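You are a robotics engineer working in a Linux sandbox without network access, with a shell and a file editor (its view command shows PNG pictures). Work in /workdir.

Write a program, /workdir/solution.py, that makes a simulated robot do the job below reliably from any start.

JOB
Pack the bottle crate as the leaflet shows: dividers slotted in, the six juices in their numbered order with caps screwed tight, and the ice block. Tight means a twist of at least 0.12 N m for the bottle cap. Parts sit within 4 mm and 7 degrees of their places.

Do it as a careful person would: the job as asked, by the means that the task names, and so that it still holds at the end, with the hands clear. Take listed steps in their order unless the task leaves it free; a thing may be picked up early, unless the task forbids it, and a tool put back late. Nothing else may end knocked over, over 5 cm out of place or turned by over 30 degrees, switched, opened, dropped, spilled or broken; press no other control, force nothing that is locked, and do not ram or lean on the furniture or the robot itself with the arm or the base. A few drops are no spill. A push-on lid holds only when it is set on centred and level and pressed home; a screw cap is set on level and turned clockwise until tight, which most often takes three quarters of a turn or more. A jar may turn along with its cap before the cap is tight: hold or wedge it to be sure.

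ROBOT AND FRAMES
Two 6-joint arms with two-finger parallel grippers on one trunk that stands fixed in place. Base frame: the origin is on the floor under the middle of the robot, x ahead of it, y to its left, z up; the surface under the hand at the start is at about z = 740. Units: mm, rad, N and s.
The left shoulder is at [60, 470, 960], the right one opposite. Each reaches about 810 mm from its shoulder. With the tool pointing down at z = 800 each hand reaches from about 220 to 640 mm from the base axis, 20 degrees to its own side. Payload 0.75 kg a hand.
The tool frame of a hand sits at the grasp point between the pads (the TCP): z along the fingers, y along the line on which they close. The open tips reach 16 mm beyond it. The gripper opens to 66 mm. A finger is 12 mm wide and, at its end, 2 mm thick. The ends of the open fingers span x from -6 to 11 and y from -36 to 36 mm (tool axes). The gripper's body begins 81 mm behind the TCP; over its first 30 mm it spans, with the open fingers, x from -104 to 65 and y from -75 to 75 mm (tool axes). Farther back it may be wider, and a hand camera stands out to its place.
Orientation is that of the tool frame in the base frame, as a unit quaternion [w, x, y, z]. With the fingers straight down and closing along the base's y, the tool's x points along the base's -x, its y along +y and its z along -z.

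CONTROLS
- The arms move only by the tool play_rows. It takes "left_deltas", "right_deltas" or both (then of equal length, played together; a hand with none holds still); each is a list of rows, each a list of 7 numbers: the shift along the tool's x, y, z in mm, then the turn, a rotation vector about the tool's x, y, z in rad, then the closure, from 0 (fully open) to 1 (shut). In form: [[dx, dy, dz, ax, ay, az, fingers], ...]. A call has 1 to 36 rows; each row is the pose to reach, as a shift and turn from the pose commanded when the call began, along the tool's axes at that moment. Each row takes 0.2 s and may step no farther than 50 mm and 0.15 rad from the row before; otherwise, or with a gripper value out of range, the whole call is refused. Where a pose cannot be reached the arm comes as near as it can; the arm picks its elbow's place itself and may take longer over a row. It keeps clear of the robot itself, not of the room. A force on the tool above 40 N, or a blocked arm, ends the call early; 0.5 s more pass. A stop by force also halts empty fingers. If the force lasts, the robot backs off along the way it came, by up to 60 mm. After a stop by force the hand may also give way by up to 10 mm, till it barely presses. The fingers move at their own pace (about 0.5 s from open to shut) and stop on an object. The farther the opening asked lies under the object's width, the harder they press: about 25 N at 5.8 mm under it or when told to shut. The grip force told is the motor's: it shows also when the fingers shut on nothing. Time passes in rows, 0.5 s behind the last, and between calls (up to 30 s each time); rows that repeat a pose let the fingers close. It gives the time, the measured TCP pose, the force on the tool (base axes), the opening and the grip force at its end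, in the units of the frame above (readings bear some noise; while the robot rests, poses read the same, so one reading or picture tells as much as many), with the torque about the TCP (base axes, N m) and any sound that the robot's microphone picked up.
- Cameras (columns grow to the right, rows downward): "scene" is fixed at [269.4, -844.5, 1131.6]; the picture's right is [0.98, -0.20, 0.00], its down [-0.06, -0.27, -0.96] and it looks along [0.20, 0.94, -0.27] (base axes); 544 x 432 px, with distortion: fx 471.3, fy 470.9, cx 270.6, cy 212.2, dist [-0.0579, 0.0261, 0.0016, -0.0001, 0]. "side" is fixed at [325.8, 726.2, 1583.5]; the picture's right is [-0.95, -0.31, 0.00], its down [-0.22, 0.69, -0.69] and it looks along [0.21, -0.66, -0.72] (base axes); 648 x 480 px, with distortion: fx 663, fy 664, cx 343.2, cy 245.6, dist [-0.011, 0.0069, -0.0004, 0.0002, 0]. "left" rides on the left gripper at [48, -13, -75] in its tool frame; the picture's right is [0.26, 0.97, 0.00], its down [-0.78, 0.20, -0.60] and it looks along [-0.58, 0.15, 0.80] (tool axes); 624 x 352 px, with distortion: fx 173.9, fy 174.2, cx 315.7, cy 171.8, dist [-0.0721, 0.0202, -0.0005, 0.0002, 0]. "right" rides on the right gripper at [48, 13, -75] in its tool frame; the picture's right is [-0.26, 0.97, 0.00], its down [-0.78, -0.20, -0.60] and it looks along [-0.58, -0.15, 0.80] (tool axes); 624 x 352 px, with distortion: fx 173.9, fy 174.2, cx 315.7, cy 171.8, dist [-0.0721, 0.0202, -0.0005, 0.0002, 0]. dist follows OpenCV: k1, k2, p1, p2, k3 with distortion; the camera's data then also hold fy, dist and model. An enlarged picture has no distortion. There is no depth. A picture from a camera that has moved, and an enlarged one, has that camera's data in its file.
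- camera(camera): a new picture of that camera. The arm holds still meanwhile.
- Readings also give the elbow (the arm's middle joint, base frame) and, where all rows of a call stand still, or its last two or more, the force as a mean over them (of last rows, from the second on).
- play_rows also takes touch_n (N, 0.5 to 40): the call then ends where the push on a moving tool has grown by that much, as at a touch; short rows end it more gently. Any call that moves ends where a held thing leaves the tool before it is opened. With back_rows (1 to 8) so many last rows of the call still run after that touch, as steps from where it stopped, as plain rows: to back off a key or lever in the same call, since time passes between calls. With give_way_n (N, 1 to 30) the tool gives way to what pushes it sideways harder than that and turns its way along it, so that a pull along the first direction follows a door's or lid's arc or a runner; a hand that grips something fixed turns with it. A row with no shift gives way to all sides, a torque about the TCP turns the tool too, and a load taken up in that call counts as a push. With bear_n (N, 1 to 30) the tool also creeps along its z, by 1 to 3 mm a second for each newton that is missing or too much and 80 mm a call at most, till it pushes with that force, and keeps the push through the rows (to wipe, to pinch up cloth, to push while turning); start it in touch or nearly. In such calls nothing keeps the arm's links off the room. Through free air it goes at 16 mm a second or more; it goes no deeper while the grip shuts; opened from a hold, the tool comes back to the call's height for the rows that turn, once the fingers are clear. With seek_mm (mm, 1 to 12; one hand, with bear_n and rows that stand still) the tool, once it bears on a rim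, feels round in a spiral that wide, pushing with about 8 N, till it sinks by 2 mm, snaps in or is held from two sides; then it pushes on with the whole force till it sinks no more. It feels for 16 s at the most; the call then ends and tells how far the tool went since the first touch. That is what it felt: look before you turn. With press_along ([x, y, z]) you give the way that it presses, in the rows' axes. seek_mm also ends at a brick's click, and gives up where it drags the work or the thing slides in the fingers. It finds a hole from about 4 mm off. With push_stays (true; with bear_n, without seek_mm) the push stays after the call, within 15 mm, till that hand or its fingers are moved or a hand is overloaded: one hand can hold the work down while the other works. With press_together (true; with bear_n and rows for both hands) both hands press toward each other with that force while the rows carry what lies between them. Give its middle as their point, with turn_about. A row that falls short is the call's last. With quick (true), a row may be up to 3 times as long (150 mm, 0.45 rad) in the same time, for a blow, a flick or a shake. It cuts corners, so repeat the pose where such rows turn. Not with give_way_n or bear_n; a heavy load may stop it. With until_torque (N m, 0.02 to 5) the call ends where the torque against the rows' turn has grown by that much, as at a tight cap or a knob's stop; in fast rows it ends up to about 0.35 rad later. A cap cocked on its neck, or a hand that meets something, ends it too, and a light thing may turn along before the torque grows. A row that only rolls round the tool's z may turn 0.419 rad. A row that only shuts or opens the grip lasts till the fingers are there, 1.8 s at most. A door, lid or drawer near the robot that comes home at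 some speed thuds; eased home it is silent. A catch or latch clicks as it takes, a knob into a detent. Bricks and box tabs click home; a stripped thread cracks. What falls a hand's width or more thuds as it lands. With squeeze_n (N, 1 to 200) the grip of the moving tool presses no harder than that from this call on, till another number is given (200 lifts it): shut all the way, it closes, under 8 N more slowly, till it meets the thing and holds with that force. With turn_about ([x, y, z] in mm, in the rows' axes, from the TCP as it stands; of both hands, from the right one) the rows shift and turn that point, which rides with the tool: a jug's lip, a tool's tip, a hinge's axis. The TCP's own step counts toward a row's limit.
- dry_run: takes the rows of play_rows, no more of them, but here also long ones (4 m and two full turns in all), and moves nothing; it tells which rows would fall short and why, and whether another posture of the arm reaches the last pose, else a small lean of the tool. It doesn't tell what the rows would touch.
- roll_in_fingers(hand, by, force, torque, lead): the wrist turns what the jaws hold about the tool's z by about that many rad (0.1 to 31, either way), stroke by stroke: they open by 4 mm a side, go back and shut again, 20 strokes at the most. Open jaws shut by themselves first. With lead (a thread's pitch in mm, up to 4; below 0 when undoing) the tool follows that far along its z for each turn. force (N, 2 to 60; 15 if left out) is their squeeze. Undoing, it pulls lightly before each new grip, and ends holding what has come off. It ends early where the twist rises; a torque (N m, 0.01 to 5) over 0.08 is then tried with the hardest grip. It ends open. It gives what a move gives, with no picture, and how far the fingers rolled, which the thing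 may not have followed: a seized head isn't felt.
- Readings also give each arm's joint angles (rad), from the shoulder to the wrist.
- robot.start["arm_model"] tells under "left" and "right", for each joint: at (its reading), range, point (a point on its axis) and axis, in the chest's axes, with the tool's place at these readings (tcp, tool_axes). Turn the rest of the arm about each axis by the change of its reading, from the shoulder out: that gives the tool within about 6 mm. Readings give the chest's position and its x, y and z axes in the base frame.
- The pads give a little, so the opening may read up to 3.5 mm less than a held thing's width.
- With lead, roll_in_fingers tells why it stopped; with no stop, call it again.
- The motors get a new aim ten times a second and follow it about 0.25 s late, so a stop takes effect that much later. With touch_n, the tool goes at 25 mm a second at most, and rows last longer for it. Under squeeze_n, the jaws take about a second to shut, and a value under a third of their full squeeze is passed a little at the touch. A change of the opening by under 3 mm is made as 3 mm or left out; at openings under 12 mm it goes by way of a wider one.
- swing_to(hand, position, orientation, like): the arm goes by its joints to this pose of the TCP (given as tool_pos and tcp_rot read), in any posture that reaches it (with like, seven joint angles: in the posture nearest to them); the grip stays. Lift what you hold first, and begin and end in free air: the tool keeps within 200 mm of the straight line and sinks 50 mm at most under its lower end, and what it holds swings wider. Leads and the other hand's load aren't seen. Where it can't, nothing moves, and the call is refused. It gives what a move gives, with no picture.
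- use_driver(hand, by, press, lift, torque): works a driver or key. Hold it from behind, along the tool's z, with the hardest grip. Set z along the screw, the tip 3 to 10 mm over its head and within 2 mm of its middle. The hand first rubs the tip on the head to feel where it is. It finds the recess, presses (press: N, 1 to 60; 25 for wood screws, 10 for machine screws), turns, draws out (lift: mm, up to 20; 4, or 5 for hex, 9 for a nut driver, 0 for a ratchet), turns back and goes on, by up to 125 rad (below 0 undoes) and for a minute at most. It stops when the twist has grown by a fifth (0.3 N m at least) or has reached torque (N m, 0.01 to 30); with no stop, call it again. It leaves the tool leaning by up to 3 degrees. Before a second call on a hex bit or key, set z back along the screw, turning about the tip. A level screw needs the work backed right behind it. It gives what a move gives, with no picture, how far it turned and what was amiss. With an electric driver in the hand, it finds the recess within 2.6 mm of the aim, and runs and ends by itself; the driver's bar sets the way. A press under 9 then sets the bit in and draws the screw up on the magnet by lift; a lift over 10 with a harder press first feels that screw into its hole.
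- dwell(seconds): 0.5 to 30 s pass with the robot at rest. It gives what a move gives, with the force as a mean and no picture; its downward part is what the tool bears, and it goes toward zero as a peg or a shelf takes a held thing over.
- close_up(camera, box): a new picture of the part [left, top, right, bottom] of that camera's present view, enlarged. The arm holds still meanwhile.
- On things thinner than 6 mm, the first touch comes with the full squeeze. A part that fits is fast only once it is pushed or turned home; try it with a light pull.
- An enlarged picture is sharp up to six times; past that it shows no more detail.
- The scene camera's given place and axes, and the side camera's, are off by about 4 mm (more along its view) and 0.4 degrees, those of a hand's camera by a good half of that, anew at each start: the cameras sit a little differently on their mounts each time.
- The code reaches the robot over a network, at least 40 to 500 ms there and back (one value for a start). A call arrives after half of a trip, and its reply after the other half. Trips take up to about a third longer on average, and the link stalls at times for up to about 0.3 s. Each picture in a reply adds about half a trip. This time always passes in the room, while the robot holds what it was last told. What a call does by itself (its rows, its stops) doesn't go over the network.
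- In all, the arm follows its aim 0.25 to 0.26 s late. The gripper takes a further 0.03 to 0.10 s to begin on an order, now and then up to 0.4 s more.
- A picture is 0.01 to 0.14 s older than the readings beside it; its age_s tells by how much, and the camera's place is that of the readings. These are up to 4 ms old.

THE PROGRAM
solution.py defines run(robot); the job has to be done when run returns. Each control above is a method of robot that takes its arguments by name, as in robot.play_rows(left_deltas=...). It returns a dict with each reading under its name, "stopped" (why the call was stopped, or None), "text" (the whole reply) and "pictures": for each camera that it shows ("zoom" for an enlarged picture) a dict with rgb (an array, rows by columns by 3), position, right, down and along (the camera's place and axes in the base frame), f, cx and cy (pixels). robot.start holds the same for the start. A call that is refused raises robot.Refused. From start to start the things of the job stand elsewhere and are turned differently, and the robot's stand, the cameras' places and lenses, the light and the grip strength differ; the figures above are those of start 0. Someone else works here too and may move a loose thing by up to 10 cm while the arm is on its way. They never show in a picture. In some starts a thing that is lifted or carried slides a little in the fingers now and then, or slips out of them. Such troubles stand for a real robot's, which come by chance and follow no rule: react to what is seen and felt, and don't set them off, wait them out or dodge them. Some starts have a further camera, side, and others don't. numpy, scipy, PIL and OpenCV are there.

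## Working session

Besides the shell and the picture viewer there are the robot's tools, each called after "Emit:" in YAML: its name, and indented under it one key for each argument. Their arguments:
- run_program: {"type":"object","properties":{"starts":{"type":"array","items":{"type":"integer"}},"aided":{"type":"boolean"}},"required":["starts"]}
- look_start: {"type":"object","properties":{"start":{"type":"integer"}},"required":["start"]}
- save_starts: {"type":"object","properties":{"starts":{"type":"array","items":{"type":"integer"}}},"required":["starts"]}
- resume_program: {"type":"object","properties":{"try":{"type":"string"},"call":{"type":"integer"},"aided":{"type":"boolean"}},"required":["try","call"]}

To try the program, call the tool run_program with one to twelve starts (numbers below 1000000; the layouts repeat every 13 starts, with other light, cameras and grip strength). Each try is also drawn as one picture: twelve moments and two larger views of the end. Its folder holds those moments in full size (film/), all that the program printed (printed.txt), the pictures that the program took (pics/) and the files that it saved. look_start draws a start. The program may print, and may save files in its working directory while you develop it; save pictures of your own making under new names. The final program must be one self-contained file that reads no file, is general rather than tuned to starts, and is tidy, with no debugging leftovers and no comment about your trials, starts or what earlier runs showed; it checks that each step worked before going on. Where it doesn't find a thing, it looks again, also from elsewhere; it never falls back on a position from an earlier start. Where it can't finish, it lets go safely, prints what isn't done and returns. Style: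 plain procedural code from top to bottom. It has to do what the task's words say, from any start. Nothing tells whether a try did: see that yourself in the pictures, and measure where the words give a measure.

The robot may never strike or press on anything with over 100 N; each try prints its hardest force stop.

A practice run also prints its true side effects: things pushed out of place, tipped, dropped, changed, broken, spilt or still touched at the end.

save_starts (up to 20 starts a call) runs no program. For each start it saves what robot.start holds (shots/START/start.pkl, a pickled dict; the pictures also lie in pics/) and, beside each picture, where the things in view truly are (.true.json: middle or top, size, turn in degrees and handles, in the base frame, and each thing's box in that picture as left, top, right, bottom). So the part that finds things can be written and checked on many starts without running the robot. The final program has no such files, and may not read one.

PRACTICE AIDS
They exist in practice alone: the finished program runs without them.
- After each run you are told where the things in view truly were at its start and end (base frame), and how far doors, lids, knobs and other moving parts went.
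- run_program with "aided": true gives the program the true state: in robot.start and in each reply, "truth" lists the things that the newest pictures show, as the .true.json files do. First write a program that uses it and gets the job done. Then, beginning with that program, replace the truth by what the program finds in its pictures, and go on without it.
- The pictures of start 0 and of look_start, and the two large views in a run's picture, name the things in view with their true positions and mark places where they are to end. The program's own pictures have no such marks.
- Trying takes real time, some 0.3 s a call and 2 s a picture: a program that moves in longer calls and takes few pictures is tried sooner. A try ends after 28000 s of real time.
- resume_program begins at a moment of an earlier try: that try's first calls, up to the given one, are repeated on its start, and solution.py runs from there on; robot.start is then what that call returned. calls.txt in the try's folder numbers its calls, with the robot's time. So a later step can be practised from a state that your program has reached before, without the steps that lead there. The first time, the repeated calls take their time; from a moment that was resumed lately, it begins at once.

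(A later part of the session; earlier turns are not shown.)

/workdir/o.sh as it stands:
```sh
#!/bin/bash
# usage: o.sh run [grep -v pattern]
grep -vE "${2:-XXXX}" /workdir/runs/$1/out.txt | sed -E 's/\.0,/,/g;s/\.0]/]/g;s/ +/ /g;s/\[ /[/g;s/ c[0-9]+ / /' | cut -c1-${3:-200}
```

```bash
cd /workdir; cat src/pa_look.py src/pc_hands.py
```

```text
# ---------------------------------------------------------------- looking closely
# A close look places things as the looking hand sees them, so that hand's own errors drop out.

NEARLY_STANDING = (6, 6, 3, 0.01, 0.01, 0.1)
GOOD = {"crate": 0.6, "rack": 0.45, "long": 0.5, "short": 0.5, "bottle": 0.5, "cap": 0.6, "ice": 0.6}


def gone(name):
    return Trouble(f"the {name} is not where it was last seen")


def put_down(name, T, sighted=True):
    """Note a thing's pose, as seen by the hand at work or only inferred; what sits in it or on it goes along."""
    world[name].update(T=T, sighted=T if sighted else world[name].get("sighted", T))
    for other in world.values():
        if other.get("base") == name:
            put_down(other["name"], T @ other["seat"])


def best_fit(views, thing, guesses, others, schedules=((12, 9, 6, 4, 3, 2.5), (5, 4, 3, 2.5)), doubt=lambda T: 0.0):
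    """The best of the fits from several guesses; the views stay as they are."""
    best = None
    for T in guesses:
        for reaches in schedules:
            trial = dict(thing, T=T)
            fit([dict(view) for view in views], [trial], others, reaches)
            if best is None or trial["score"] - doubt(trial["T"]) > best["score"] - doubt(best["T"]):
                best = trial
            if best["score"] - doubt(best["T"]) > 0.92:
                return best
    return best


def fixed_view(hand, points, margin):
    view = dict(zoom_on(hand, points, margin), slack=FIXED)
    gradients(view)
    return view


def held_things():
    for hand, arm in arms.items():
        if arm["held"]:
            world[arm["held"]]["T"] = tool(hand) @ inv(arm["grip"])
    return [world[arm["held"]] for arm in arms.values() if arm["held"]]


def in_the_way(name):
    return others_than(name) + held_things()


def refind(view, name, radius=10.0):
    """A standing thing near its last place, as this view shows it; None if it is not there."""
    start, others = level(world[name]["T"], TABLE + FLOOR * ("base" in world[name])), in_the_way(name)
    thing = dict(world[name], T=start, slack=NEARLY_STANDING)
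    turns = [0] if thing["kind"] == "cap" else [-6, 0, 6] if thing["kind"] == "bottle" else [-3, 0, 3]
    guesses = [start] + sweep([view], thing, radius, np.radians(turns), others, 1.0, 3, 2)
    if name in DIVIDERS:
        guesses += [sweep([view], dict(thing, T=start @ pose(rot((lean, 0, 0)))), radius, [0], others, 1.0, 3, 1)[0] for lean in (-0.09, 0.09)]
    fits = [best_fit([view], thing, [T], others) for T in guesses]
    found = max(fits, key=lambda f: f["score"] - 2 * norm(f["T"][:3, 3] - start[:3, 3]) / max(f["count"], 30) * (name == "crate"))
    if name != "crate" or found["score"] < 0.7 or found["count"] < 60:  #DBG
        trace("refind", name, view["hand"], found["T"], found["score"], found["count"], "moved", found["T"][:3, 3] - thing["T"][:3, 3], truth_error(found))  #DBG
        show("refind " + name, [view], [found], others)  #DBG
    if found["score"] < GOOD[thing["kind"]]:
        return None
    return found if name == "crate" else dict(found, T=upright(*apply(found["T"], (0, 0, 20))[:2], found["T"][2, 3], yaw_of(found["T"])))


def look_at(hand, name):
    """Check from where the hand is that the thing still stands in its place."""
    view = fixed_view(hand, corners(world[name]), 22)
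    found = refind(view, name) or refind(view, name, 20.0)
    if found:
        put_down(name, found["T"])
    return found is not None


def view_poses(hand, point, distances, leans):
    """Free poses from which the hand's camera sees the point."""
    outward = math.atan2(*(point - SHOULDER[hand])[1::-1])
    things, fingers = in_the_way(None), finger_balls(OPENING)
    for distance in distances:
        for lean in leans:
            for turn in (0, -0.4, 0.4, -0.8, 0.8, -1.2, 1.2):
                T = looking_at(hand, point, outward + turn, lean, distance)
                q = inverse(hand, T, REACH - 5)
                if q is not None and q[4] > 0.35 and clearance(hand, q, fingers, things) > 25 and arm_balls(hand, q, fingers)[:, 2].min() > TABLE + 110:
                    yield T, q


def sight_of(hand, q, points):
    """The share of the points that the hand's camera would see at these joint angles."""
    T = camera_pose(hand, q)
    view = dict(rgb=np.empty((216, 384, 0)), f=174.0, c=np.array([192.0, 172.0]), T=T,
                hands=[(inv(arms[hand]["mount"]), finger_blocks(OPENING)), hand_blocks(OTHER[hand], T)])
    return unhidden(view, points, in_the_way(None)).mean()


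def breadth(points, eye):
    """How broad a cloud of points looks from the eye, as a share of its broadest look."""
    spread, sight = np.cov(points.T) + np.eye(3), points.mean(0) - eye
    return math.sqrt(np.linalg.eigvalsh(spread)[0] * sight @ np.linalg.solve(spread, sight)) / norm(sight)


def watch(hand, points):
    """Bring this hand to where it sees the points and the crate from the side while the other hand works there."""
    busy = coarse_arm(OTHER[hand], joints(OTHER[hand]))
    busy = np.vstack([busy, busy - (0, 0, 70, 0), np.append(apply(tool(OTHER[hand]), (0, 0, -115)), 125)])
    outline_of_crate = apply(world["crate"]["T"], SHARP_EDGES["crate"][::6, :3])
    middle = (2 * points.mean(0) + world["crate"]["T"][:3, 3]) / 3

    def worth(q):
        if gap_between_arms(coarse_arm(hand, q), busy) < 25:
            return 0.0
        return (sight_of(hand, q, points) * min(1.0, 5 * sight_of(hand, q, outline_of_crate)) ** 2
                * min(1.0, lean_of(forward(hand, q)) / 0.8) * min(1.0, 0.15 + 1.3 * breadth(points, camera_pose(hand, q)[:3, 3])))

    if width(hand) < OPENING - 3:
        set_fingers(hand, OPENING)
    ranked = sorted(((worth(q), T) for T, q in view_poses(hand, middle, (290, 350, 410), (1.05, 0.85, 0.6))), key=lambda item: -item[0])
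    near = norm(camera_pose(hand, joints(hand))[:3, 3] - middle) < 450 and tilt_of(tool(hand)) < PI - 0.5
    present = worth(joints(hand)) if near else 0.0
    for share, T in ranked[:16]:
        path = share > max(present / 0.75, 0.05) and find_way(hand, joints(hand), T, finger_balls(OPENING), in_the_way(None))
        if path and all(gap_between_arms(coarse_arm(hand, q), busy) > 10 for q in path[1:]):
            travel(hand, T, polite=False)
            return True
    return present > 0.05


def look_into_crate(hand, points):
    """This hand's view of the points and the crate and, where it can be had, the other hand's."""
    watched = watch(OTHER[hand], points)
    views = [fixed_view(hand, np.vstack([points, corners(world["crate"])[1::2]]), 10)]
    own = refind(views[0], "crate")
    put_down("crate", own["T"] if own and own["count"] > 30 else world["crate"].get("sighted", world["crate"]["T"]))
    if watched:
        side = fixed_view(OTHER[hand], np.vstack([points, corners(world["crate"])]), 10)
        seen = refind(side, "crate")
        if seen and seen["count"] * seen["score"] > 65:
            views.append(dict(side, T=world["crate"]["T"] @ inv(seen["T"]) @ side["T"], slack=(2, 2, 2, 0.005, 0.005, 0.005)))
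    if not own and len(views) < 2:
        raise gone("crate")
    return views


def squared(grip):
    """A grip on a flat thing, as the shut pads force it to be."""
    across = grip[:3, 1] * np.sign(grip[1, 1])
    T = nudge(grip, np.r_[0, 0, 0, cross(across, np.array([0, 1.0, 0]))], grip[:3, 3])
    return shift(0, -T[1, 3], 0) @ T


def fit_held(hand, views):
    """The held thing as the views show it, allowing for some sliding in the fingers."""
    held, hold, grip = dict(world[arms[hand]["held"]], slack=LOOSE), views[0]["T"] @ inv(arms[hand]["mount"]), arms[hand]["grip"]
    slips = [(0, 0, 0), (0, 5, 0), (0, -5, 0), (4, 0, 0), (-4, 0, 0), (0, 0, 0.09), (0, 0, -0.09)]
    if held["kind"] in HALF_LENGTH:
        held["slack"], grip, slips = BETWEEN_PADS, squared(grip), slips + [(0, 0, 0.22), (0, 0, -0.22)]
    guesses = [hold @ nudge(inv(grip), np.array([x, 0, z, 0, pivot, 0]), np.array([FINGER_X, 0, PAD])) for x, z, pivot in slips]
    pad = apply(grip, (FINGER_X, 0, PAD))
    free = best_fit(views, held, guesses, others_than(), doubt=lambda T: 0.01 * max(norm(apply(T, pad) - apply(guesses[0], pad)) - 5, 0))
    if held["kind"] != "cap":
        return free
    untilted = best_fit(views, dict(held, slack=(2, 2, 2, 0.001, 0.001, 0.01)), guesses[:5], others_than())
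    return free if free["score"] > untilted["score"] + 0.15 else untilted


def fit_standing(views, name, turns=(0.0,)):
    """A bottle that stands on the crate's floor, as the views show it."""
    seat = upright(*CELLS[BOTTLES.index(name) + 1], FLOOR)
    guesses = [world["crate"]["T"] @ seat @ upright(0, 0, 0, turn) for turn in turns]
    return best_fit(views, dict(world[name], slack=(2, 2, 0.5, 0.01, 0.01, 0.1)), guesses, in_the_way(name), ((6, 5, 4, 3, 2.5),))


def refine_together(views, things):
    """Fit the things and the crate to all views at once; notes where the crate is."""
    crate = dict(world["crate"], slack=(2, 2, 1, 0.005, 0.005, 0.02))
    fit(views, [crate] + things, in_the_way(None), (4, 3, 2.5, 2.5))
    put_down("crate", crate["T"], False)
    show("fit " + things[0]["name"], views, [crate] + things, in_the_way(None))  #DBG


def still_holds(hand):
    return width(hand) > 0.5 * THICKNESS[world[arms[hand]["held"]]["kind"]] - 1


def measure_held(hand, over_crate=False, bottle=None):
    """See how the thing sits in the fingers and where the crate, and a bottle in it, lie under it."""
    arm = arms[hand]
    if not still_holds(hand):
        raise Trouble(f"the {arm['held']} slipped out of the fingers")
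    points = apply(held_things()[0]["T"], THING_BALLS[held_things()[0]["kind"]][::3, :3])
    if bottle:
        points = np.vstack([points, apply(world[bottle]["T"], NECK_TOP[::2, :3])])
    views = look_into_crate(hand, points) if over_crate else [fixed_view(hand, points, 10)]
    things = [fit_held(hand, views)] + ([fit_standing(views, bottle)] if bottle else [])
    if over_crate:
        refine_together(views, things)
    held, hold = things[0], views[0]["T"] @ inv(arm["mount"])
    trace("held", held["name"], [round(t["score"], 2) for t in things], len(views), "in hand", (inv(hold) @ held["T"] @ arm["grip"])[:3, 3],  #DBG
          rotvec(inv(hold) @ held["T"] @ arm["grip"]) / DEG, *[truth_error(t) for t in things])  #DBG
    if held["score"] < 0.8 * GOOD[held["kind"]]:
        keep("held", (views, things, in_the_way(None), hold))  #DBG
        return False
    arm["grip"] = inv(held["T"]) @ hold
    if bottle and things[1]["score"] > 0.8 * GOOD["bottle"]:
        world[bottle].update(T=things[1]["T"], seat=inv(world["crate"]["T"]) @ things[1]["T"])
    return True


def find_near(views, name):
    """The crate or the rack with all that it holds, at or round its last place."""
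    start, near = level(world[name]["T"]), views_of(views, world[name]["T"])
    parts = [(thing["kind"], inv(start) @ thing["T"]) for thing in world.values() if name in (thing["name"], thing.get("base"))]
    fits = []
    for T in [start] + sweep(near, dict(world[name], T=start), 120, np.radians(np.arange(-45, 46, 5)), step=4.0, parts=parts):
        put_down(name, T)
        fits.append(dict(world[name], slack=STANDING))
        fit([dict(view) for view in near], fits[-1:], in_the_way(name), (8, 6, 5, 4, 3, 2.5, 2.5))
    best = max(fits, key=lambda found: found["score"] * min(found["count"], 200) ** 0.2 * (1.1 if found is fits[0] else 1))
    trace("find near", name, best["T"], [(round(f["score"], 2), f["count"]) for f in fits], truth_error(best))  #DBG
    put_down(name, level(best["T"]) if best["score"] > GOOD[name] else start)
    return best["score"] > GOOD[name]


def look_again():
    """Forget where the loose things stood, and find them and their holders anew."""
    views = survey_views()
    for name in [thing["name"] for thing in others_than() if is_loose(thing)]:
        del world[name]
    if not find_near(views, "crate"):
        raise gone("crate")
    if "rack" in world:
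        find_near(views, "rack")
    find_rest(views)


# ---------------------------------------------------------------- picking up and setting down

def approach(hand, name, grip):
    """Bring the open fingers round a thing, by a last look at it."""
    before = world[name]["T"]
    if width(hand) < OPENING - 3:
        set_fingers(hand, OPENING)
    travel(hand, backed(before @ grip["approach"]))
    if not look_at(hand, name):
        raise gone(name)
    T = world[name]["T"]
    turn = yaw_of(before) if world[name]["kind"] in ("bottle", "cap") else yaw_of(T)
    anchor = apply(grip["approach"], (0, 0, PAD))
    goal = pose(rot_z(turn), apply(T, anchor) - rot_z(turn) @ anchor) @ grip["approach"]
    arms[hand]["closure"] = 1 - grip["opening"] / OPENING
    slide(hand, backed(goal, 0.6 * BACK_OFF), 12)
    free = not slide(hand, goal, 12) and (inv(goal) @ tool(hand))[2, 3] > -6
    if free:
        settle(hand, goal, 1.0, 2)
    if not free or norm(tool(hand)[:3, 3] - goal[:3, 3]) > 6:
        raise Trouble(f"the fingers met something at the {name}")
    trace("at grip", name, (inv(goal) @ tool(hand))[:3, 3], rotvec(inv(goal) @ tool(hand)) / DEG)  #DBG


def take_hold(hand, name, thickness):
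    if name in BOTTLES:
        for spare in (8, 4, 0):
            set_fingers(hand, thickness + spare)
    opening = set_fingers(hand, 0)
    trace("shut", name, opening, link["now"][hand + "_grip_force"])  #DBG
    if not max(thickness - 5, 0.4) < opening < thickness + 6:
        raise gone(name)


def pick(plan):
    hand, name, grip = plan["hand"], plan["name"], plan["grip"]
    approach(hand, name, grip)
    thing = world[name]
    held = inv(thing["T"]) @ tool(hand) @ inv(grip["approach"]) @ grip["T"]
    take_hold(hand, name, THICKNESS[thing["kind"]])
    thing.pop("base", None)
    held = held @ shift(0, -(held[:3, 3] @ held[:3, 1]), 0)
    origin = level(shift(*plan["draw"]) @ tool(hand) @ inv(held), thing["T"][2, 3])
    arms[hand].update(held=name, grip=held, plan=dict(plan, origin=origin))
    if plan["draw"].any():
        carry(hand, raised(shift(*plan["draw"]) @ tool(hand), 14), 6, False)
        trace("drawn", tool(hand)[:3, 3] - (origin @ held)[:3, 3], link["now"][hand + "_contact_force"])  #DBG
    carry(hand, within_reach(hand, raised(tool(hand), LIFT)), 10)


def carry(hand, goal, step, free=True):
    stopped = slide(hand, goal, step, free)
    if stopped:
        raise Trouble(f"the {arms[hand]['held']} was held up: {stopped}")


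def tool_for(hand, T):
    return T @ arms[hand]["grip"]


def let_go(hand, spare):
    """Open the fingers and draw the hand back."""
    name = arms[hand]["held"]
    held_things()
    arms[hand].update(held=None, grip=None)
    set_fingers(hand, width(hand) + spare)
    slide(hand, within_reach(hand, backed(tool(hand), 45)), 15)
    return name


def set_down(hand, goal):
    """Stand what the hand holds on the table."""
    travel(hand, tool_for(hand, raised(goal, 25)))
    if arms[hand]["held"] not in CAPS:
        measure_held(hand)
    carry(hand, tool_for(hand, raised(goal, 8)), 12)
    for depth in (3, 8, 13):
        carry(hand, tool_for(hand, raised(goal, -depth)), 4, False)
        trace("set down", arms[hand]["held"], held_things()[0]["T"], link["now"][hand + "_contact_force"])  #DBG
        if held_things()[0]["T"][2, 3] > goal[2, 3] - depth + 1.5:
            break
    if held_things()[0]["T"][2, 3] > goal[2, 3] + 16:
        raise Trouble(f"the {arms[hand]['held']} did not come down on the table")
    name = let_go(hand, 16)
    put_down(name, level(world[name]["T"]))


UPRIGHT_REACH = 568.0


def reach_to(hand, point):
    return norm((np.asarray(point) - SHOULDER[hand])[:2])


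def nearest_hand(point):
    return min(SIDE, key=lambda hand: reach_to(hand, point))


def seat_places(crate, kind):
    if kind in SEATS:
        return [apply(crate, seat[:3, 3]) for seat in SEATS[kind]]
    return [apply(crate, (x, y, 0)) for x, y in CELLS.values()]


def users_of(name, crate):
    """The hands that can put this thing into a crate in that pose."""
    places = seat_places(crate, world[name]["kind"])
    if name in BOTTLES:
        place = places[BOTTLES.index(name)]
        return [hand for hand in SIDE if reach_to(hand, place) < 640 or hand == nearest_hand(place)]
    if name in CAPS:
        return [hand for hand in SIDE if sum(reach_to(hand, p) < UPRIGHT_REACH for p in places) > 2] or list(SIDE)
    return [min(SIDE, key=lambda hand: sum(reach_to(hand, p) for p in places))]


def with_room(name, planner, crate):
    """The planner's plan for a thing, once all that is in its way has been set aside."""
    world[name]["waiting"] = True
    try:
        for _ in range(8):
            plan = planner()
            if plan is None or not plan["obstacles"]:
                return plan
            first = plan["obstacles"][0]
            set_aside(first, users_of(first, crate), crate, plan["balls"])
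        return None
    finally:
        world[name]["waiting"] = False


def room_to_take(thing, hands, crate, max_lean=1.0):
    """Whether one of the hands gets at the thing with the crate in this pose and full."""
    full = [dict(kind="crate", T=crate)] + [dict(kind="bottle", T=crate @ shift(x, y, FLOOR + 4)) for x, y in CELLS.values()]
    for hand, grip in itertools.product(hands, GRIPS[thing["kind"]]):
        T = thing["T"] @ grip["approach"]
        if lean_of(T) <= max_lean and strain(hand, (T, backed(T))) is not None:
            balls = coming_to(hand, T, grip["opening"])
            if min(gap_to_things(balls, full + [world["rack"]]), gap_to_room(balls)) > 7:
                return True
    return False


def set_aside(name, users, crate, keep_clear=np.zeros((0, 4))):
    """Move a thing to a free spot, away from the crate's place, where one of these hands can take it from straight above, or else nearer to them."""
    thing, others = world[name], others_than(name) + [dict(name="place", kind="crate", T=crate)]
    radius = {"cap": 48, "bottle": 52, "ice": 74}[thing["kind"]]
    here, near_spots, half_way = thing["T"][:3, 3], [], []
    for spot in table_grid((450, 0), (200, 460), 20):
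        reach = min(reach_to(hand, spot) for hand in users)
        stretch = min(max(reach_to(hand, spot), reach_to(hand, here) - 30) for hand in SIDE)
        option = dict(spot=spot, reach=reach, cost=norm(spot - here) / 400 + max(reach - 510, 0) / 100 + max(stretch - 590, 0) / 80)
        if reach > 270 and stretch < 760 and spot[0] > PLATFORM[0] + radius + 15 and norm(spot - here) > 40:
            if reach < 565:
                near_spots.append(option)
            elif reach < min(690, min(reach_to(hand, here) for hand in users) - 50):
                half_way.append(option)

    def examine(option):
        column = np.array([(*option["spot"][:2], TABLE + z, 0) for z in (8, 60, HEIGHT[thing["kind"]]) if z <= HEIGHT[thing["kind"]]])
        gap = min(gap_to_things(column, others, 200), gap_to_clutter(column), gap_between_arms(column, keep_clear) if len(keep_clear) else 200)
        max_lean = 0.01 if name in CAPS and option["reach"] < 565 else 1.0
        if gap > radius and room_to_take(dict(thing, T=upright(*option["spot"], yaw_of(thing["T"]))), users, crate, max_lean):
            return max(radius + 25 - gap, 0) / 100
        return None

    def planner(spots):
        best = None
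        for tried, option in enumerate(itertools.islice(best_first(spots, examine), 40)):
            plan = plan_move(name, [upright(*option["spot"], yaw_of(thing["T"]) + turn) for turn in np.radians(np.arange(0, 360, 45))], 25)
            best = plan if plan and (best is None or len(plan["obstacles"]) < len(best["obstacles"])) else best
            if best and (not best["obstacles"] or tried > 3):
                break
        return best

    plan = with_room(name, lambda: planner(near_spots) or planner(half_way), crate)
    if plan is None:
        raise NoRoom(f"there is no spot for the {name}")
    pick(plan)
    set_down(plan["hand"], plan["goal"])


def free_the_shut_in(crate):
    """Set aside what no hand would get at once the crate is in this pose and full."""
    for thing in others_than():
        if is_loose(thing) and not room_to_take(thing, SIDE, crate):
            with contextlib.suppress(NoRoom):
                set_aside(thing["name"], users_of(thing["name"], crate), crate)


# ---------------------------------------------------------------- sliding the crate and the rack

def swept(name, goal):
    """Balls that cover a thing, and what it holds, on its way to the goal."""
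    start = world[name]["T"]
    balls = np.vstack([moved_balls(inv(start) @ thing["T"], THING_BALLS[thing["kind"]][::2])
                       for thing in world.values() if name in (thing["name"], thing.get("base"))])
    n = int(max(norm(goal[:3, 3] - start[:3, 3]) / 25, angle_between(start, goal) / 0.2)) + 1
    return np.vstack([moved_balls(between(start, goal, (i + 1) / n), balls) for i in range(n)])


def around(name):
    return [thing for thing in others_than(name) if thing.get("base") != name]


def tilted(grip, angle):
    """A grip tipped over the edge that it pinches."""
    along = cross(grip[:3, 1], np.array([0, 0, 1.0]))
    return nudge(grip, np.r_[0, 0, 0, angle * along], apply(grip, (0, 0, PAD)))


def plan_slide(name, handle, goal):
    """How to slide a thing to the goal by a grip on the handle, which is the thing itself or stands in it."""
    start, options, body = world[name]["T"], [], swept(name, goal)
    kind, offset = world[handle]["kind"], inv(start) @ world[handle]["T"]
    tilts = np.radians([0, -6, 6] + ([-12, 12, -18, 18, -24, 24] if name == "rack" else []))
    for hand in empty_hands():
        for grip in GRIPS[kind]:
            ends = [next((a for a in tilts if strain(hand, (T @ tilted(grip["T"], a), backed(T @ tilted(grip["T"], a)))) is not None), None)
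                    for T in (start @ offset, goal @ offset)]
            if None not in ends:
                poses = [between(start, goal, f) @ offset @ tilted(grip["T"], ends[0] + f * (ends[1] - ends[0])) for f in np.linspace(0, 1, 9)]
                effort = strain(hand, poses)
                if effort is not None and np.abs(np.diff([inverse(hand, T) for T in poses], axis=0)).max() < 1:
                    lever = norm(apply(offset @ grip["T"], (0, 0, PAD))[:2])
                    options.append(dict(hand=hand, name=name, handle=handle, goal=goal, poses=poses, cost=grip["cost"] + effort + lever / 200 + 5 * np.abs(ends).sum(),
                                        grip=dict(grip, approach=tilted(grip["T"], ends[0]), opening=grip["opening"] + 20 * abs(ends[0]))))

    def examine(option):
        hand, fingers = option["hand"], finger_balls(option["grip"]["opening"])
        own = [thing for thing in world.values() if name in (thing["name"], thing.get("base"))]
        room = crowding(coming_to(hand, option["poses"][0], option["grip"]["opening"]), own)
        balls = np.vstack([arm_balls(hand, inverse(hand, T), fingers) for T in option["poses"] + [backed(option["poses"][i], 50) for i in (0, -1)]])
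        near = obstacles(np.vstack([balls, body]), around(name), 9)
        option.update(obstacles=near, balls=np.vstack([balls, body]))
        return None if room is None or near is None or gap_to_room(balls) < 8 else room[0] + 1.5 * len(near)

    return next(best_first(options, examine), None)


def slide_thing(plan):
    hand, name, handle = plan["hand"], plan["name"], plan["handle"]
    trace("slide", name, handle, hand, plan["goal"], "lean", lean_of(plan["poses"][0]) / DEG, lean_of(plan["poses"][-1]) / DEG)  #DBG
    make_room(hand, [inverse(hand, T) for T in plan["poses"]])
    approach(hand, handle, plan["grip"])
    take_hold(hand, handle, THICKNESS[world[handle]["kind"]])
    error = shift(*(tool(hand)[:3, 3] - plan["poses"][0][:3, 3]))
    poses = [tool(hand)] + [within_reach(hand, error @ T) for T in plan["poses"][1:]]
    path = joint_path(hand, joints(hand), [(A, B, yaw_of(B @ inv(A))) for A, B in zip(poses, poses[1:])], 12.0)
    stopped = follow(hand, path, False) if path else "out of reach"
    trace("slid", stopped, (inv(poses[-1]) @ tool(hand))[:3, 3], width(hand))  #DBG
    set_fingers(hand, plan["grip"]["opening"])
    slide(hand, within_reach(hand, backed(tool(hand))), 15)
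    put_down(name, plan["goal"])
    set_fingers(hand, OPENING)
    if not look_at(hand, name):
        raise gone(name)
```

```bash
cd /workdir; cat src/p4_arm.py; cat dev/ed.py; cat ev.sh; cat dev/o.sh
```

```text
# ---------------------------------------------------------------- moving the arms
# The motors' readings differ from the true joint angles by an "offset" per joint. The joints
# also sag and stick, so every command is set ahead of the wanted angles by that much.

MOUNT = {"left": pose(rot([-0.5436, -0.4197, 1.2653]), [47.46, -12.39, -74.52]),
         "right": pose(rot([-0.4477, -0.5841, 1.7595]), [47.29, 12.31, -75.47])}
MASS = {"bottle": 0.22, "ice": 0.17, "long": 0.02, "short": 0.02, "cap": 0.0}
STALL_LOAD = 12.0

link = {}
arms = {}
world = {}


def connect(robot):
    link.update(robot=robot, now=robot.start, lenses=robot.start["pictures"], clutter=None)
    world.clear()
    for hand in SIDE:
        aim = pose(Rotation.from_quat(np.roll(robot.start[hand + "_tcp_rot"], -1)).as_matrix(), robot.start[hand + "_tool_pos"])
        arms[hand] = dict(offset=np.zeros(6), mount=MOUNT[hand], aim=aim, aim_known=False, closure=0.0, held=None, grip=None,
                          evidence=np.tile([[10.0, 0, 10], [0, 10, 10]], (6, 1, 1)))


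def call(control, **arguments):
    try:
        link["now"] = getattr(link["robot"], control)(**arguments)
    except link["robot"].Refused as refusal:
        raise Trouble(f"{control} was refused: {refusal}") from None
    return link["now"]


def width(hand):
    return link["now"][hand + "_width"]


def joints(hand):
    """True joint angles: the readings, sharpened by the finer reading of the tool's place, and their offsets."""
    q = np.delete(np.array(link["now"][hand + "_joint angles"], float), 2)
    p = forward(hand, q)[:3, 3]
    J = np.array([(forward(hand, q + d)[:3, 3] - p) / 1e-4 for d in 1e-4 * np.eye(6)]).T
    return q + J.T @ np.linalg.solve(J @ J.T + 1e4 * np.eye(3), link["now"][hand + "_tool_pos"] - p) + arms[hand]["offset"]


def tool(hand):
    return forward(hand, joints(hand))


def joint_loads(hand, q, name):
    """The torques (N m) of the weights about the shoulder and the elbow, with this thing or none in the hand."""
    T, elbow, wrist = chain(hand, q)
    out = np.append((wrist - SHOULDER[hand])[:2], 0)
    weights = ((0.88, elbow), (0.4, wrist), (0.9, wrist + 70 * T[:3, 2]), (MASS[world[name]["kind"]] if name else 0.0, T[:3, 3]))
    return [9.81e-3 * sum(m * (p - o) @ out / norm(out) for m, p in weights) for o in (SHOULDER[hand], elbow)]


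def too_heavy(hand, T, name):
    return joint_loads(hand, inverse(hand, T, np.inf), name)[0] > STALL_LOAD - 0.9


def usual_sag_and_friction(hand, q):
    """By how much each joint hangs under its load, and by how much it trails either way."""
    shoulder_load, elbow_load = joint_loads(hand, q, arms[hand]["held"])
    return np.array([[0, 2.55 * shoulder_load, 2.1 * elbow_load, 0, 1.5, 0],
                     [1.5, 1.5 * shoulder_load, 1.6 * max(elbow_load, 1.0), 3, 3, 2.5]]) / 1000


def sag_and_friction(hand, q):
    evidence = arms[hand]["evidence"]
    return usual_sag_and_friction(hand, q) * np.linalg.solve(evidence[..., :2], evidence[..., 2:])[..., 0].T


def learn(hand, command, way):
    """Note where the joints came to rest after going that way, to scale their sag and friction by it."""
    q = joints(hand)
    sag, friction = usual_sag_and_friction(hand, q)
    row = np.c_[sag, -way * friction, q - arms[hand]["offset"] - command] * np.abs(way)[:, None] / 0.003
    arms[hand]["evidence"] += row[:, :2, None] * row[:, None]


def play(hand, aims, **options):
    """Send commanded poses as rows; tells why the arm was stopped, or None."""
    arm, poses = arms[hand], []
    for aim in aims:
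        last = poses[-1] if poses else arm["aim"]
        only_rolls = np.allclose(aim[:3, 2:], last[:3, 2:], 0, 1e-7)
        n = int(max(norm(aim[:3, 3] - last[:3, 3]) / 48, angle_between(aim, last) / (0.4 if only_rolls else 0.122))) + 1
        poses += [between(last, aim, (i + 1) / n) for i in range(n)]
    while poses:
        first = arm["aim"]
        count = next((i for i, T in enumerate(poses) if i == 36 or angle_between(first, T) > 2.7), len(poses))
        part, poses = poses[:count], poses[count:]
        steps = [inv(first) @ T for T in part]
        rows = [[*map(float, D[:3, 3]), *map(float, rotvec(D)), arm["closure"]] for D in steps]
        reply = call("play_rows", **{hand + "_deltas": rows}, **options)
        short = next((key for key in reply if "out of reach" in key), None)
        arm["aim"] = part[-1]
        if reply["stopped"] or short:
            trace("SHORT" if short else "STOP", short and reply[short])  #DBG
            arm.update(aim=forward(hand, joints(hand) - arm["offset"]), aim_known=False)
            if short:
                fix_aim(hand)
            return reply["stopped"] or short
    return None


def in_short_steps(hand, q, path):
    """The same path with steps that the elbow and the shoulder, which rises slowly under load, keep up with."""
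    for goal in path:
        spare = np.clip((STALL_LOAD - joint_loads(hand, q, arms[hand]["held"])[0]) / 2.2, 0.3, 1) if goal[1] < q[1] else 1
        yield from np.linspace(q, goal, int(np.abs((goal - q)[1:3] / (0.075 * spare, 0.14)).max()) + 2)[1:]
        q = goal


def follow(hand, path, free=True):
    """Lead the arm through these true joint angles, through free air or against something."""
    arm, q, aims = arms[hand], joints(hand), []
    sag, friction = sag_and_friction(hand, q)
    aimed = inverse(hand, arm["aim"], np.inf)
    pull = np.zeros(6) if aimed is None else aimed + arm["offset"] - q + sag
    lead = np.clip(pull / friction, -1, 1)
    unexplained = (pull - lead * friction) * ((path[-1] - q) * lead > 0) * (free and len(path) == 1)
    way = np.zeros(6)
    for goal in in_short_steps(hand, q, path):
        lead, way, q = np.clip(lead + (goal - q) / 0.0015, -1, 1), np.clip(way + (goal - q) / 0.008, -1, 1), goal
        sag, friction = sag_and_friction(hand, q)
        command = q - arm["offset"] - sag + lead * friction + unexplained
        command[2] = max(command[2], BEND + 0.1)
        aims.append(forward(hand, command))
    before = joints(hand)  #DBG
    stopped = play(hand, aims)
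    record(hand, before, q, command, lead, sag, friction, joints(hand), arm["offset"], free)  #DBG
    if free and not stopped and np.abs(joints(hand) - q).max() < 0.025:
        learn(hand, command, np.trunc(way))
    return stopped


def fix_aim(hand):
    """After a stop the commanded pose is only guessed; a swing on the spot makes it known again."""
    arm, q = arms[hand], joints(hand)
    if not arm["aim_known"]:
        q = q - arm["offset"] - sag_and_friction(hand, q)[0]
        aim = forward(hand, q)
        call("swing_to", hand=hand, position=aim[:3, 3].tolist(), like=np.insert(q, 2, 0).tolist(),
             orientation=np.roll(Rotation.from_matrix(aim[:3, :3]).as_quat(), 1).tolist())
        arm.update(aim=aim, aim_known=True)


def slide(hand, goal, step=25.0, free=True):
    """Move the tool on a straight line."""
    start = tool(hand)
    n = int(max(norm(goal[:3, 3] - start[:3, 3]) / step, angle_between(start, goal) / 0.09)) + 1
    path = [inverse(hand, between(start, goal, (i + 1) / n), REACH + 5) for i in range(n)]
    if any(q is None for q in path):
        raise Trouble(f"the {hand} arm does not reach")
    return follow(hand, path, free)


def settle(hand, goal, within=0.8, tries=3):
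    for _ in range(tries):
        if norm(tool(hand)[:3, 3] - goal[:3, 3]) > within or angle_between(tool(hand), goal) > 0.008:
            slide(hand, goal)


def set_fingers(hand, opening, **options):
    arms[hand]["closure"] = float(np.clip(1 - opening / OPENING, 0, 1))
    play(hand, [arms[hand]["aim"]], **options)
    return width(hand)


# ---------------------------------------------------------------- taking pictures

def camera_pose(hand, q):
    return forward(hand, q) @ arms[hand]["mount"]


def hand_blocks(hand, eye_pose):
    return inv(eye_pose) @ tool(hand), np.vstack([finger_blocks(width(hand)), HAND_BODY])


def zoom(hand, box):
    """An undistorted view of that part of a hand camera's picture."""
    picture = link["robot"].close_up(camera=hand, box=[int(v) for v in box])["pictures"]["zoom"]
    u, _, vt = np.linalg.svd(np.array([picture["right"], picture["down"], picture["along"]], float).T)
    read = inverse(hand, pose(u @ vt, picture["position"]) @ inv(MOUNT[hand]), np.inf)
    T = camera_pose(hand, read + arms[hand]["offset"])
    return dict(rgb=picture["rgb"], f=picture["f"], c=np.array([picture["cx"], picture["cy"]]), T=T, believed=T, hand=hand, read=read,
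                slack=CALIBRATED, hands=[(inv(arms[hand]["mount"]), finger_blocks(width(hand))), hand_blocks(OTHER[hand], T)])


def zoom_on(hand, points, margin=12.0):
    """A view that holds these points, with a margin in mm round them."""
    lens = link["lenses"][hand]
    size = np.array(lens["rgb"].shape[1::-1])
    Y = apply(inv(camera_pose(hand, joints(hand))), points)
    Y[:, 2] = np.maximum(Y[:, 2], 40)
    x = np.clip(Y[:, :2] / Y[:, 2:], -1.6, 1.6)
    r2 = (x * x).sum(1, keepdims=True)
    u = x * (1 + lens["dist"][0] * r2 + lens["dist"][1] * r2 * r2) * lens["f"] + (lens["cx"], lens["cy"])
    pad = margin * lens["f"] / Y[:, 2:]
    low, high = (u - pad).min(0), (u + pad).max(0)
    half = size / 2 * np.clip(((high - low) / size).max(), 1 / 6, 0.7)
    middle = np.clip((low + high) / 2, half, size - half)
    return zoom(hand, [*(middle - half), *(middle + half)])


def corners(thing):
    low, high = SOLIDS[thing["kind"]][:, 0].min(0), SOLIDS[thing["kind"]][:, 1].max(0)
    return apply(thing["T"], [(x, y, z) for x in (low[0], high[0]) for y in (low[1], high[1]) for z in (low[2], high[2])])


def looking_at(hand, point, heading, lean, distance, roll=0.0):
    """The tool pose that has the point in the part of the picture that the fingers leave free."""
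    T = tool_at((0, 0, 0), heading, lean) @ upright(0, 0, 0, roll)
    return shift(*(np.asarray(point) - apply(T @ arms[hand]["mount"], distance * np.array([0, -0.45, 0.89])))) @ T


def sub(f,*pairs):
    f='/workdir/src/'+f+'.py' if '.' not in f else f
    s=open(f).read()
    for a,b in pairs:
        assert a in s,(f,a)
        s=s.replace(a,b)
    open(f,'w').write(s)
def cut(f,a,b,new):
    f='/workdir/src/'+f+'.py' if '.' not in f else f
    s=open(f).read(); i=s.index(a); j=s.index(b,i+1) if b else len(s)
    open(f,'w').write(s[:i]+new+s[j:])
#!/bin/bash
for d in /workdir/runs/$1_*; do echo == $d; grep -E "SETBACK|SHORT|OFF GOAL|REHOOK|CAUGHT|RETIGHTEN|PRESS|STOPPED|SOUND|EXC|END|drawn" $d/out.txt | sed -E 's/\(the readings are from after the stop\); the commanded pose is now the measured one//' | cut -c1-230 | head -${2:-25}; done
o () 
{ 
    awk -v a=$2 -v b=$3 '{n=substr($1,2)+0; if(n>=a&&n<=b)print}' runs/$1/out.txt > /tmp/x.txt;
    sed -E 's/^#([0-9]+) t[0-9]+ c[0-9]+/\1/; s/\.0([],])/\1/g; s/\. / /g; s/\.\]/]/g; s/TRUE /T/g; s/,//g; s/ +/ /g; s/\[ /[/g; s/([ [-])0\./\1./g' /tmp/x.txt | cut -c1-170
}
```

```bash
cd /workdir; for r in 045_start47 045_start48 045_start49 045_start50; do echo == $r; grep -E " stage | hooked | sits |REHOOK" runs/$r/out.txt | sed -E 's/^#([0-9]+) t[0-9]+ c[0-9]+/\1/; s/\.0([],])/\1/g; s/\. / /g; s/\.\]/]/g; s/TRUE /T/g; s/,//g; s/ +/ /g; s/\[ /[/g; s/([ [-])0\./\1./g; s/ low .*//' | awk '{ if ($2=="stage") {gsub(/\]/,"",$5); printf "%s ", $5} else if ($2=="hooked") printf "| F %s %s %s ", $6,$7,$8; else if ($2=="sits") print "|", $0; else print $0}' | cut -c1-150; done
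```

```text
== 045_start47
4 2.6 5.2 5.9 11 | F ] [-1.8 -4.8 | 531 sits [-3.8 2.3 7.8] 3.37
531 REHOOK
3.1 3.5 5.2 6.1 11.4 | F [-2.5 -5.2 9.2] | 559 sits [-3.2 1 9 ] 1.40
559 REHOOK
3.4 4.6 5.5 6.6 11.8 | F [-4 -6.1 11] | 577 sits [-3.5 .6 8.4] 1.85
577 REHOOK
2.6 3.2 4.8 5.9 3.6 | F [-2.6 -4.5 .9] | 629 sits [.2 .7 1 ] 1.75
2.7 3.4 5.1 6.1 10.8 | F [-2.5 -4.9 8.6] | 700 sits [-.5 -2.2 7.7] 1.44
700 REHOOK
1.4 3.6 5.3 6.5 11.1 | F [-2.7 -4.6 9.8] | 731 sits [.8 -3.6 7.5] 1.38
731 REHOOK
2.6 3.6 4.5 5.4 9.8 | F [-4.3 -6 7.4] | 749 sits [-2.7 -5.8 9.1] 1.47
749 REHOOK
1.2 3.4 2.6 2.7 3 | F ] [-3.2 -5.3 | 800 sits [-.6 -.8 -.2] .92
.9 .9 1.4 .9 2.4 | F [-3.6 -8.2 -.4] | 857 sits [-.2 -.8 -.8] 1.00
.6 1.6 1.4 1.7 2.5 | F [-2.6 -5.3 .9] | 912 sits [1.4 .7 -.4] 1.03
.2 -.4 -.2 -.4 3.1 | F [-2.6 5.3 2.3] | 980 sits [1.6 .7 -1 ] 1.14
-1.3 1.4 .9 .5 3.7 | F [-4.4 -6.9 2.5] | 1052 sits [-.9 -1.4 1.1] 2.50
== 045_start48
-1.4 -0 -.2 .1 1.7 | F [-3.5 5.6 .2] | 525 sits [.6 .4 -1.4] .95
1 1.3 3.2 5.1 10.4 | F [-3.7 -5.3 9.5] | 580 sits [2.3 .1 6.7] 2.15
580 REHOOK
1.4 2.2 3.1 .4 3.1 | F [-3.6 -4.5 .7] | 597 sits [.9 1 1 ] .55
-.4 1.1 3.1 6.1 10.1 | F [-4.8 -5.5 8.1] | 676 sits [-2.5 -.7 7.2] 5.38
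676 REHOOK
.8 1.5 3.7 5.2 3.5 | F [-5.3 -5.6 2.3] | 689 sits [.6 -.3 -.2] .66
-.7 .2 .4 .5 2.3 | F [-3.4 3.4 1.6] | 744 sits [1.1 -.5 -1.2] .89
.9 1.7 .5 .6 3.8 | F [-2.1 4.5 2.5] | 801 sits [.6 .7 -.1] 1.24
.2 .4 .7 .3 3.1 | F [-5.7 -7.6 .9] | 861 sits [.5 -.7 .4] 1.05
== 045_start49
-.8 .6 .3 .6 3.5 | F [-4.8 -3.8 2.2] | 496 sits [-.3 -1 -.7] 1.11
.2 .9 .9 .2 2.6 | F [-5 -5.1 .9] | 555 sits [.8 .1 -.8] .57
-.5 -.3 .6 .3 2.2 | F [-4.2 -3.9 2.7] | 609 sits [-.4 -.9 -1.4] 1.87
.3 -.5 .4 .4 3.4 | F [-3.4 6.3 1.5] | 665 sits [-.6 -.5 -.3] 1.42
-1.4 .3 .2 0 2.8 | F [-4 6.4 1] | 719 sits [-1.7 -.4 -.6] .39
.1 .9 -.1 .2 2.9 | F [-4.1 -4.4 2.8] | 788 sits [.3 -.7 -.8] .84
== 045_start50
-0 -1 .2 -.5 2.3 | F [-3.4 -4.2 3] | 439 sits [.3 .7 -1.5] .78
-.2 -.1 -.4 -.6 2.2 | F [-4.6 -4.9 1.8] | 512 sits [.7 -.4 -1.1] .81
.1 .5 0 .1 2.7 | F [-2.8 -4 2.5] | 568 sits [3.2 -3.7 .2] 1.41
-1.9 -.1 -.2 -.6 2.6 | F [-5.1 -7.5 1.6] | 623 sits [1.5 .2 -.4] 1.03
-.5 0 .3 .5 2.8 | F [-3.4 -5.2 2] | 687 sits [.8 -.6 -.9] 1.18
.2 .8 -1 -.5 2.5 | F [-4.7 -7.1 .5] | 759 sits [1.7 -.3 -.7] 1.20
```

```bash
cd /workdir; cat src/p2_shapes.py | head -90; cat dev/harness.py
```

```text
# ---------------------------------------------------------------- the things' shapes
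# Each thing's frame lies in the middle of its foot, z up. The crate has its ice
# compartment toward +x and its label toward -y.

TABLE = 740.0
PLATFORM = (185.0, 838.0)
FLOOR = 6.0
CELLS = {n + 1: (-72.0 + 56 * (n % 3), -28.0 + 56 * (n // 3)) for n in range(6)}
SEATS = {"long": [upright(-16, 0, FLOOR)],
         "short": [upright(-44, 0, FLOOR, PI / 2), upright(12, 0, FLOOR, PI / 2)],
         "ice": [upright(85, 0, FLOOR, PI / 2)]}
RACK_SLOTS = {"short a": -36.0, "short b": 0.0, "long": 36.0}
HALF_LENGTH = {"long": 81.5, "short": 53.5, "ice": 50.0}
HEIGHT = {"crate": 66.0, "long": 58.0, "short": 58.0, "bottle": 128.0, "cap": 16.0, "ice": 88.0, "rack": 22.0}
CAP_RADIUS = 16.5
NECK_RADIUS = 13.3


def block(x0, x1, y0, y1, z0, z1):
    return [[x0, y0, z0], [x1, y1, z1]]


def centred(hx, hy, z0, z1):
    return block(-hx, hx, -hy, hy, z0, z1)


RAILS = [block(-50, 50, y + s * 5.5 - 3, y + s * 5.5 + 3, 6, 22) for y in RACK_SLOTS.values() for s in (-1, 1)]
SOLIDS = {kind: np.array(blocks, float) for kind, blocks in {
    "crate": [block(-106, 106, -62, -54, 0, 66), block(-106, 106, 54, 62, 0, 66), block(-106, -98, -62, 62, 0, 66),
              block(98, 106, -62, 62, 0, 66), block(66, 72, -62, 62, 0, 66), centred(106, 62, 0, FLOOR)],
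    "rack": [centred(60.3, 53.2, 0, 6)] + RAILS,
    "long": [centred(81.5, 2, 0, 58)],
    "short": [centred(53.5, 2, 0, 58)],
    "ice": [centred(49, 10, 0, 87)],
    "bottle": [centred(23.3, 15, 0, 89), centred(15, 23.3, 0, 89), centred(20.3, 20.3, 0, 89), centred(15, 15, 88, 96),
               centred(11.8, 5, 88, 128), centred(5, 11.8, 88, 128), centred(9, 9, 88, 128)],
    "cap": [centred(15, 6.3, 0, 16), centred(6.3, 15, 0, 16), centred(11.5, 11.5, 0, 16)],
}.items()}
EXTENT = {kind: norm(blocks[:, 1].max(0) - blocks[:, 0].min(0)) / 2 for kind, blocks in SOLIDS.items()}

# Slices of a finger: from z, to z, half width, inner face, outer face (beyond the half opening).
FINGER = [(8, 16, 7.5, 0, 5.5), (0, 8, 10, 0.8, 9), (-12, 0, 14, 1.6, 15), (-28, -12, 19.5, 2.8, 21),
          (-60, -28, 28, 4.4, 28), (-78, -60, 22, 7, 28)]
FINGER_X = 3.0
HAND_BODY = np.array([block(-25, 25, -75, 75, -100, -75), block(-112, 35, -24, 24, -140, -95), block(40, 64, -25, 25, -95, -70),
                      block(-34, 34, -34, 34, -230, -95)], float)


def finger_blocks(width):
    return np.array([block(FINGER_X - hx, FINGER_X + hx, *sorted((s * (width / 2 + a), s * (width / 2 + b))), z0, z1)
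                     for z0, z1, hx, a, b in FINGER for s in (-1, 1)])


def segment(a, b, step=3.0):
    """Points along a straight edge, each followed by the edge's direction."""
    a, b = np.array(a, float), np.array(b, float)
    n = max(1, int(norm(b - a) / step))
    return np.hstack([a + (np.arange(n)[:, None] + 0.5) / n * (b - a), np.ones((n, 1)) * (b - a) / norm(b - a)])


def finger_edges():
    """The outline of the open fingers as their own camera sees it."""
    parts = []
    for s in (-1, 1):
        far, near = np.array([-1.88, s * 33.26, TIP]), np.array([8.55, s * 33.26, TIP])
        far_edge, near_edge = np.array([-0.322, s * 0.08, -1]), np.array([0.193, s * 0.468, -1])
        parts += [segment(far + 3 * far_edge, far + 22 * far_edge, 0.7), segment(near + near_edge, near + 22 * near_edge, 0.7),
                  segment(0.85 * far + 0.15 * near, 0.1 * far + 0.9 * near, 0.4)]
    return np.vstack(parts)


def outline(half, radius, z, step=2.5):
    """Points round a level square with rounded corners (a circle if half == radius)."""
    core, parts = half - radius, []
    n = max(2, int(radius * PI / 2 / step))
    for k in range(4):
        a = (np.arange(n) + 0.5) / n * PI / 2
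        arc = np.c_[core + radius * np.cos(a), core + radius * np.sin(a), np.full(n, z), -np.sin(a), np.cos(a), np.zeros(n)]
        part = np.vstack([arc, segment((half, -core, z), (half, core, z), step)]) if core else arc
        parts.append((part.reshape(-1, 3) @ rot_z(k * PI / 2).T).reshape(-1, 6))
    return np.vstack(parts)


def facing(edge, eye, rise=0.0):
    """The part of an outline whose wall, sloping inward by rise, is turned to the eye."""
    normal = np.c_[edge[:, 4], -edge[:, 3], np.full(len(edge), rise)]
    sight = eye - edge[:, :3]
    return edge[(normal * sight).sum(1) > 0.06 * np.linalg.norm(sight, axis=1)]




# ================= development harness
import pickle as _pk, time as _tm, traceback as _tb, os as _os, json as _js
np.set_printoptions(precision=1, suppress=True, linewidth=200)
_out = open('out.txt', 'w')
_S = dict(n=0, truth=None, pics=0)
def _fmt(a):
    if isinstance(a, float): return '%.2f' % a
    if isinstance(a, np.ndarray) and a.shape == (4, 4): return '<%.1f %.1f %.1f y%.1f t%.1f>' % (*a[:3, 3], yaw_of(a) / DEG, min(tilt_of(a), PI - tilt_of(a)) / DEG)
    return str(a)
def trace(*a):
    print('#%d t%.0f c%.0f' % (_S['n'], link.get('now', {}).get('t', 0), _tm.process_time()), *[_fmt(x) for x in a], file=_out, flush=True)
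class _Proxy:
    def __init__(s, r): s._r = r; s.start = r.start; s.Refused = r.Refused
    def __getattr__(s, k):
        f = getattr(s._r, k)
        def g(**kw):
            _S['n'] += 1
            r = f(**kw)
            if r.get('truth'): _S['truth'] = r['truth']
            if r.get('stopped'): trace('STOPPED', k, r['stopped'])
            for key in r:
                if 'sound' in key: trace('SOUND', r[key])
            return r
        return g
def checkpoint(tag):
    _pk.dump(dict(arms=arms, world=world, link={k: v for k, v in link.items() if k not in ('robot', 'now', 'views', 'lenses')}), open('state_%d.pkl' % _S['n'], 'wb'))
    trace('CHECKPOINT', tag)
def restore(robot, path):
    d = _pk.load(open(path, 'rb')); arms.update(d['arms']); [a.setdefault('evidence', np.tile([[10.0, 0, 10], [0, 10, 10]], (6, 1, 1))) for a in arms.values()]; world.clear(); world.update(d['world']); link.update(d['link']); link.update(robot=robot, now=robot.start); link['clutter'] = None if isinstance(link['clutter'], np.ndarray) else link['clutter']
    _S['n'] = int(path.split('_')[-1][:-4])
    link['lenses'] = _pk.load(open('/workdir/shots/%d/start.pkl' % (int(path.split('_start')[1].split('/')[0]) % 20), 'rb'))['pictures']
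def draw(view, things, others=()):
    img = (255 * (view['rgb'] / 255.) ** 0.7).astype(np.uint8)
    oo = [t for t in things if t['kind'] in SOLIDS] + [o for o in others if all(o.get('name') != t.get('name') for t in things)]
    for t in things:
        e = seen_edges(view, t, oo)
        if len(e):
            for x, y in project_edges(view, t['T'], e)[2].round().astype(int): img[y, x] = (0, 255, 0) if t['kind'] in ('crate', 'rack', 'cap') else (255, 0, 255)
    return img
def show(tag, views, things, others=()):
    _S['pics'] += 1
    ims = [draw(v, things, others) for v in views]; h = max(i.shape[0] for i in ims)
    cv2.imwrite('o%03d_%d_%s.jpg' % (_S['pics'], _S['n'], tag.replace(' ', '')), np.hstack([np.pad(i, ((0, h - i.shape[0]), (0, 0), (0, 0))) for i in ims])[..., ::-1], [1, 92])
def keep(tag, obj):
    def slim(o):
        if isinstance(o, dict): return {k: slim(v) for k, v in o.items() if k not in ('gradients', 'colours') and not isinstance(k, tuple)}
        if isinstance(o, (list, tuple)): return type(o)(slim(v) for v in o)
        return o
    _pk.dump(slim(obj), open('k_%d_%s.pkl' % (_S['n'], tag.replace(' ', '')), 'wb'))
_KIND = {'bottle crate': 'crate', 'long divider': 'long', 'short divider': 'short', 'ice block': 'ice', 'juice bottle': 'bottle', 'bottle cap': 'cap'}
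def truth_error(thing):
    L = _S['truth'] or []
    L = [t for t in (L['things'] if isinstance(L, dict) else L) if _KIND.get(t['name']) == thing['kind']]
    if not L: return ''
    c = apply(thing['T'], (0, 0, HEIGHT[thing['kind']] / 2)); t = min(L, key=lambda t: norm(c - t['centre']))
    return 'TRUE %s y%s t%s err %s %.1f' % (t['centre'], t['yaw'], t['tilt'], c - t['centre'], wrap(yaw_of(thing['T']) / DEG - t['yaw'], 90 if thing['kind'] == 'bottle' else 180))
_REC = []
def record(*a):
    import sys
    _REC.append((_S['n'], [sys._getframe(k).f_code.co_name for k in (2, 3, 4)], arms[a[0]]['held'], link['now'][a[0] + '_contact_force']) + a)
_run = run
def run(robot):
    robot = _Proxy(robot); _S['truth'] = robot.start.get('truth')
    try:
        dev_run(robot)
    except Exception:
        trace('EXC', _tb.format_exc()); print('EXC', _tb.format_exc()[-300:])
    trace('END'); _pk.dump(_REC, open('rec.pkl', 'wb'))
def dev_run(robot): _run(robot)
START=int(_os.getcwd().split('_start')[1])
def resume(robot, run, call): restore(robot, '/workdir/runs/%s_start%d/state_%d.pkl' % (run, START, call))
```

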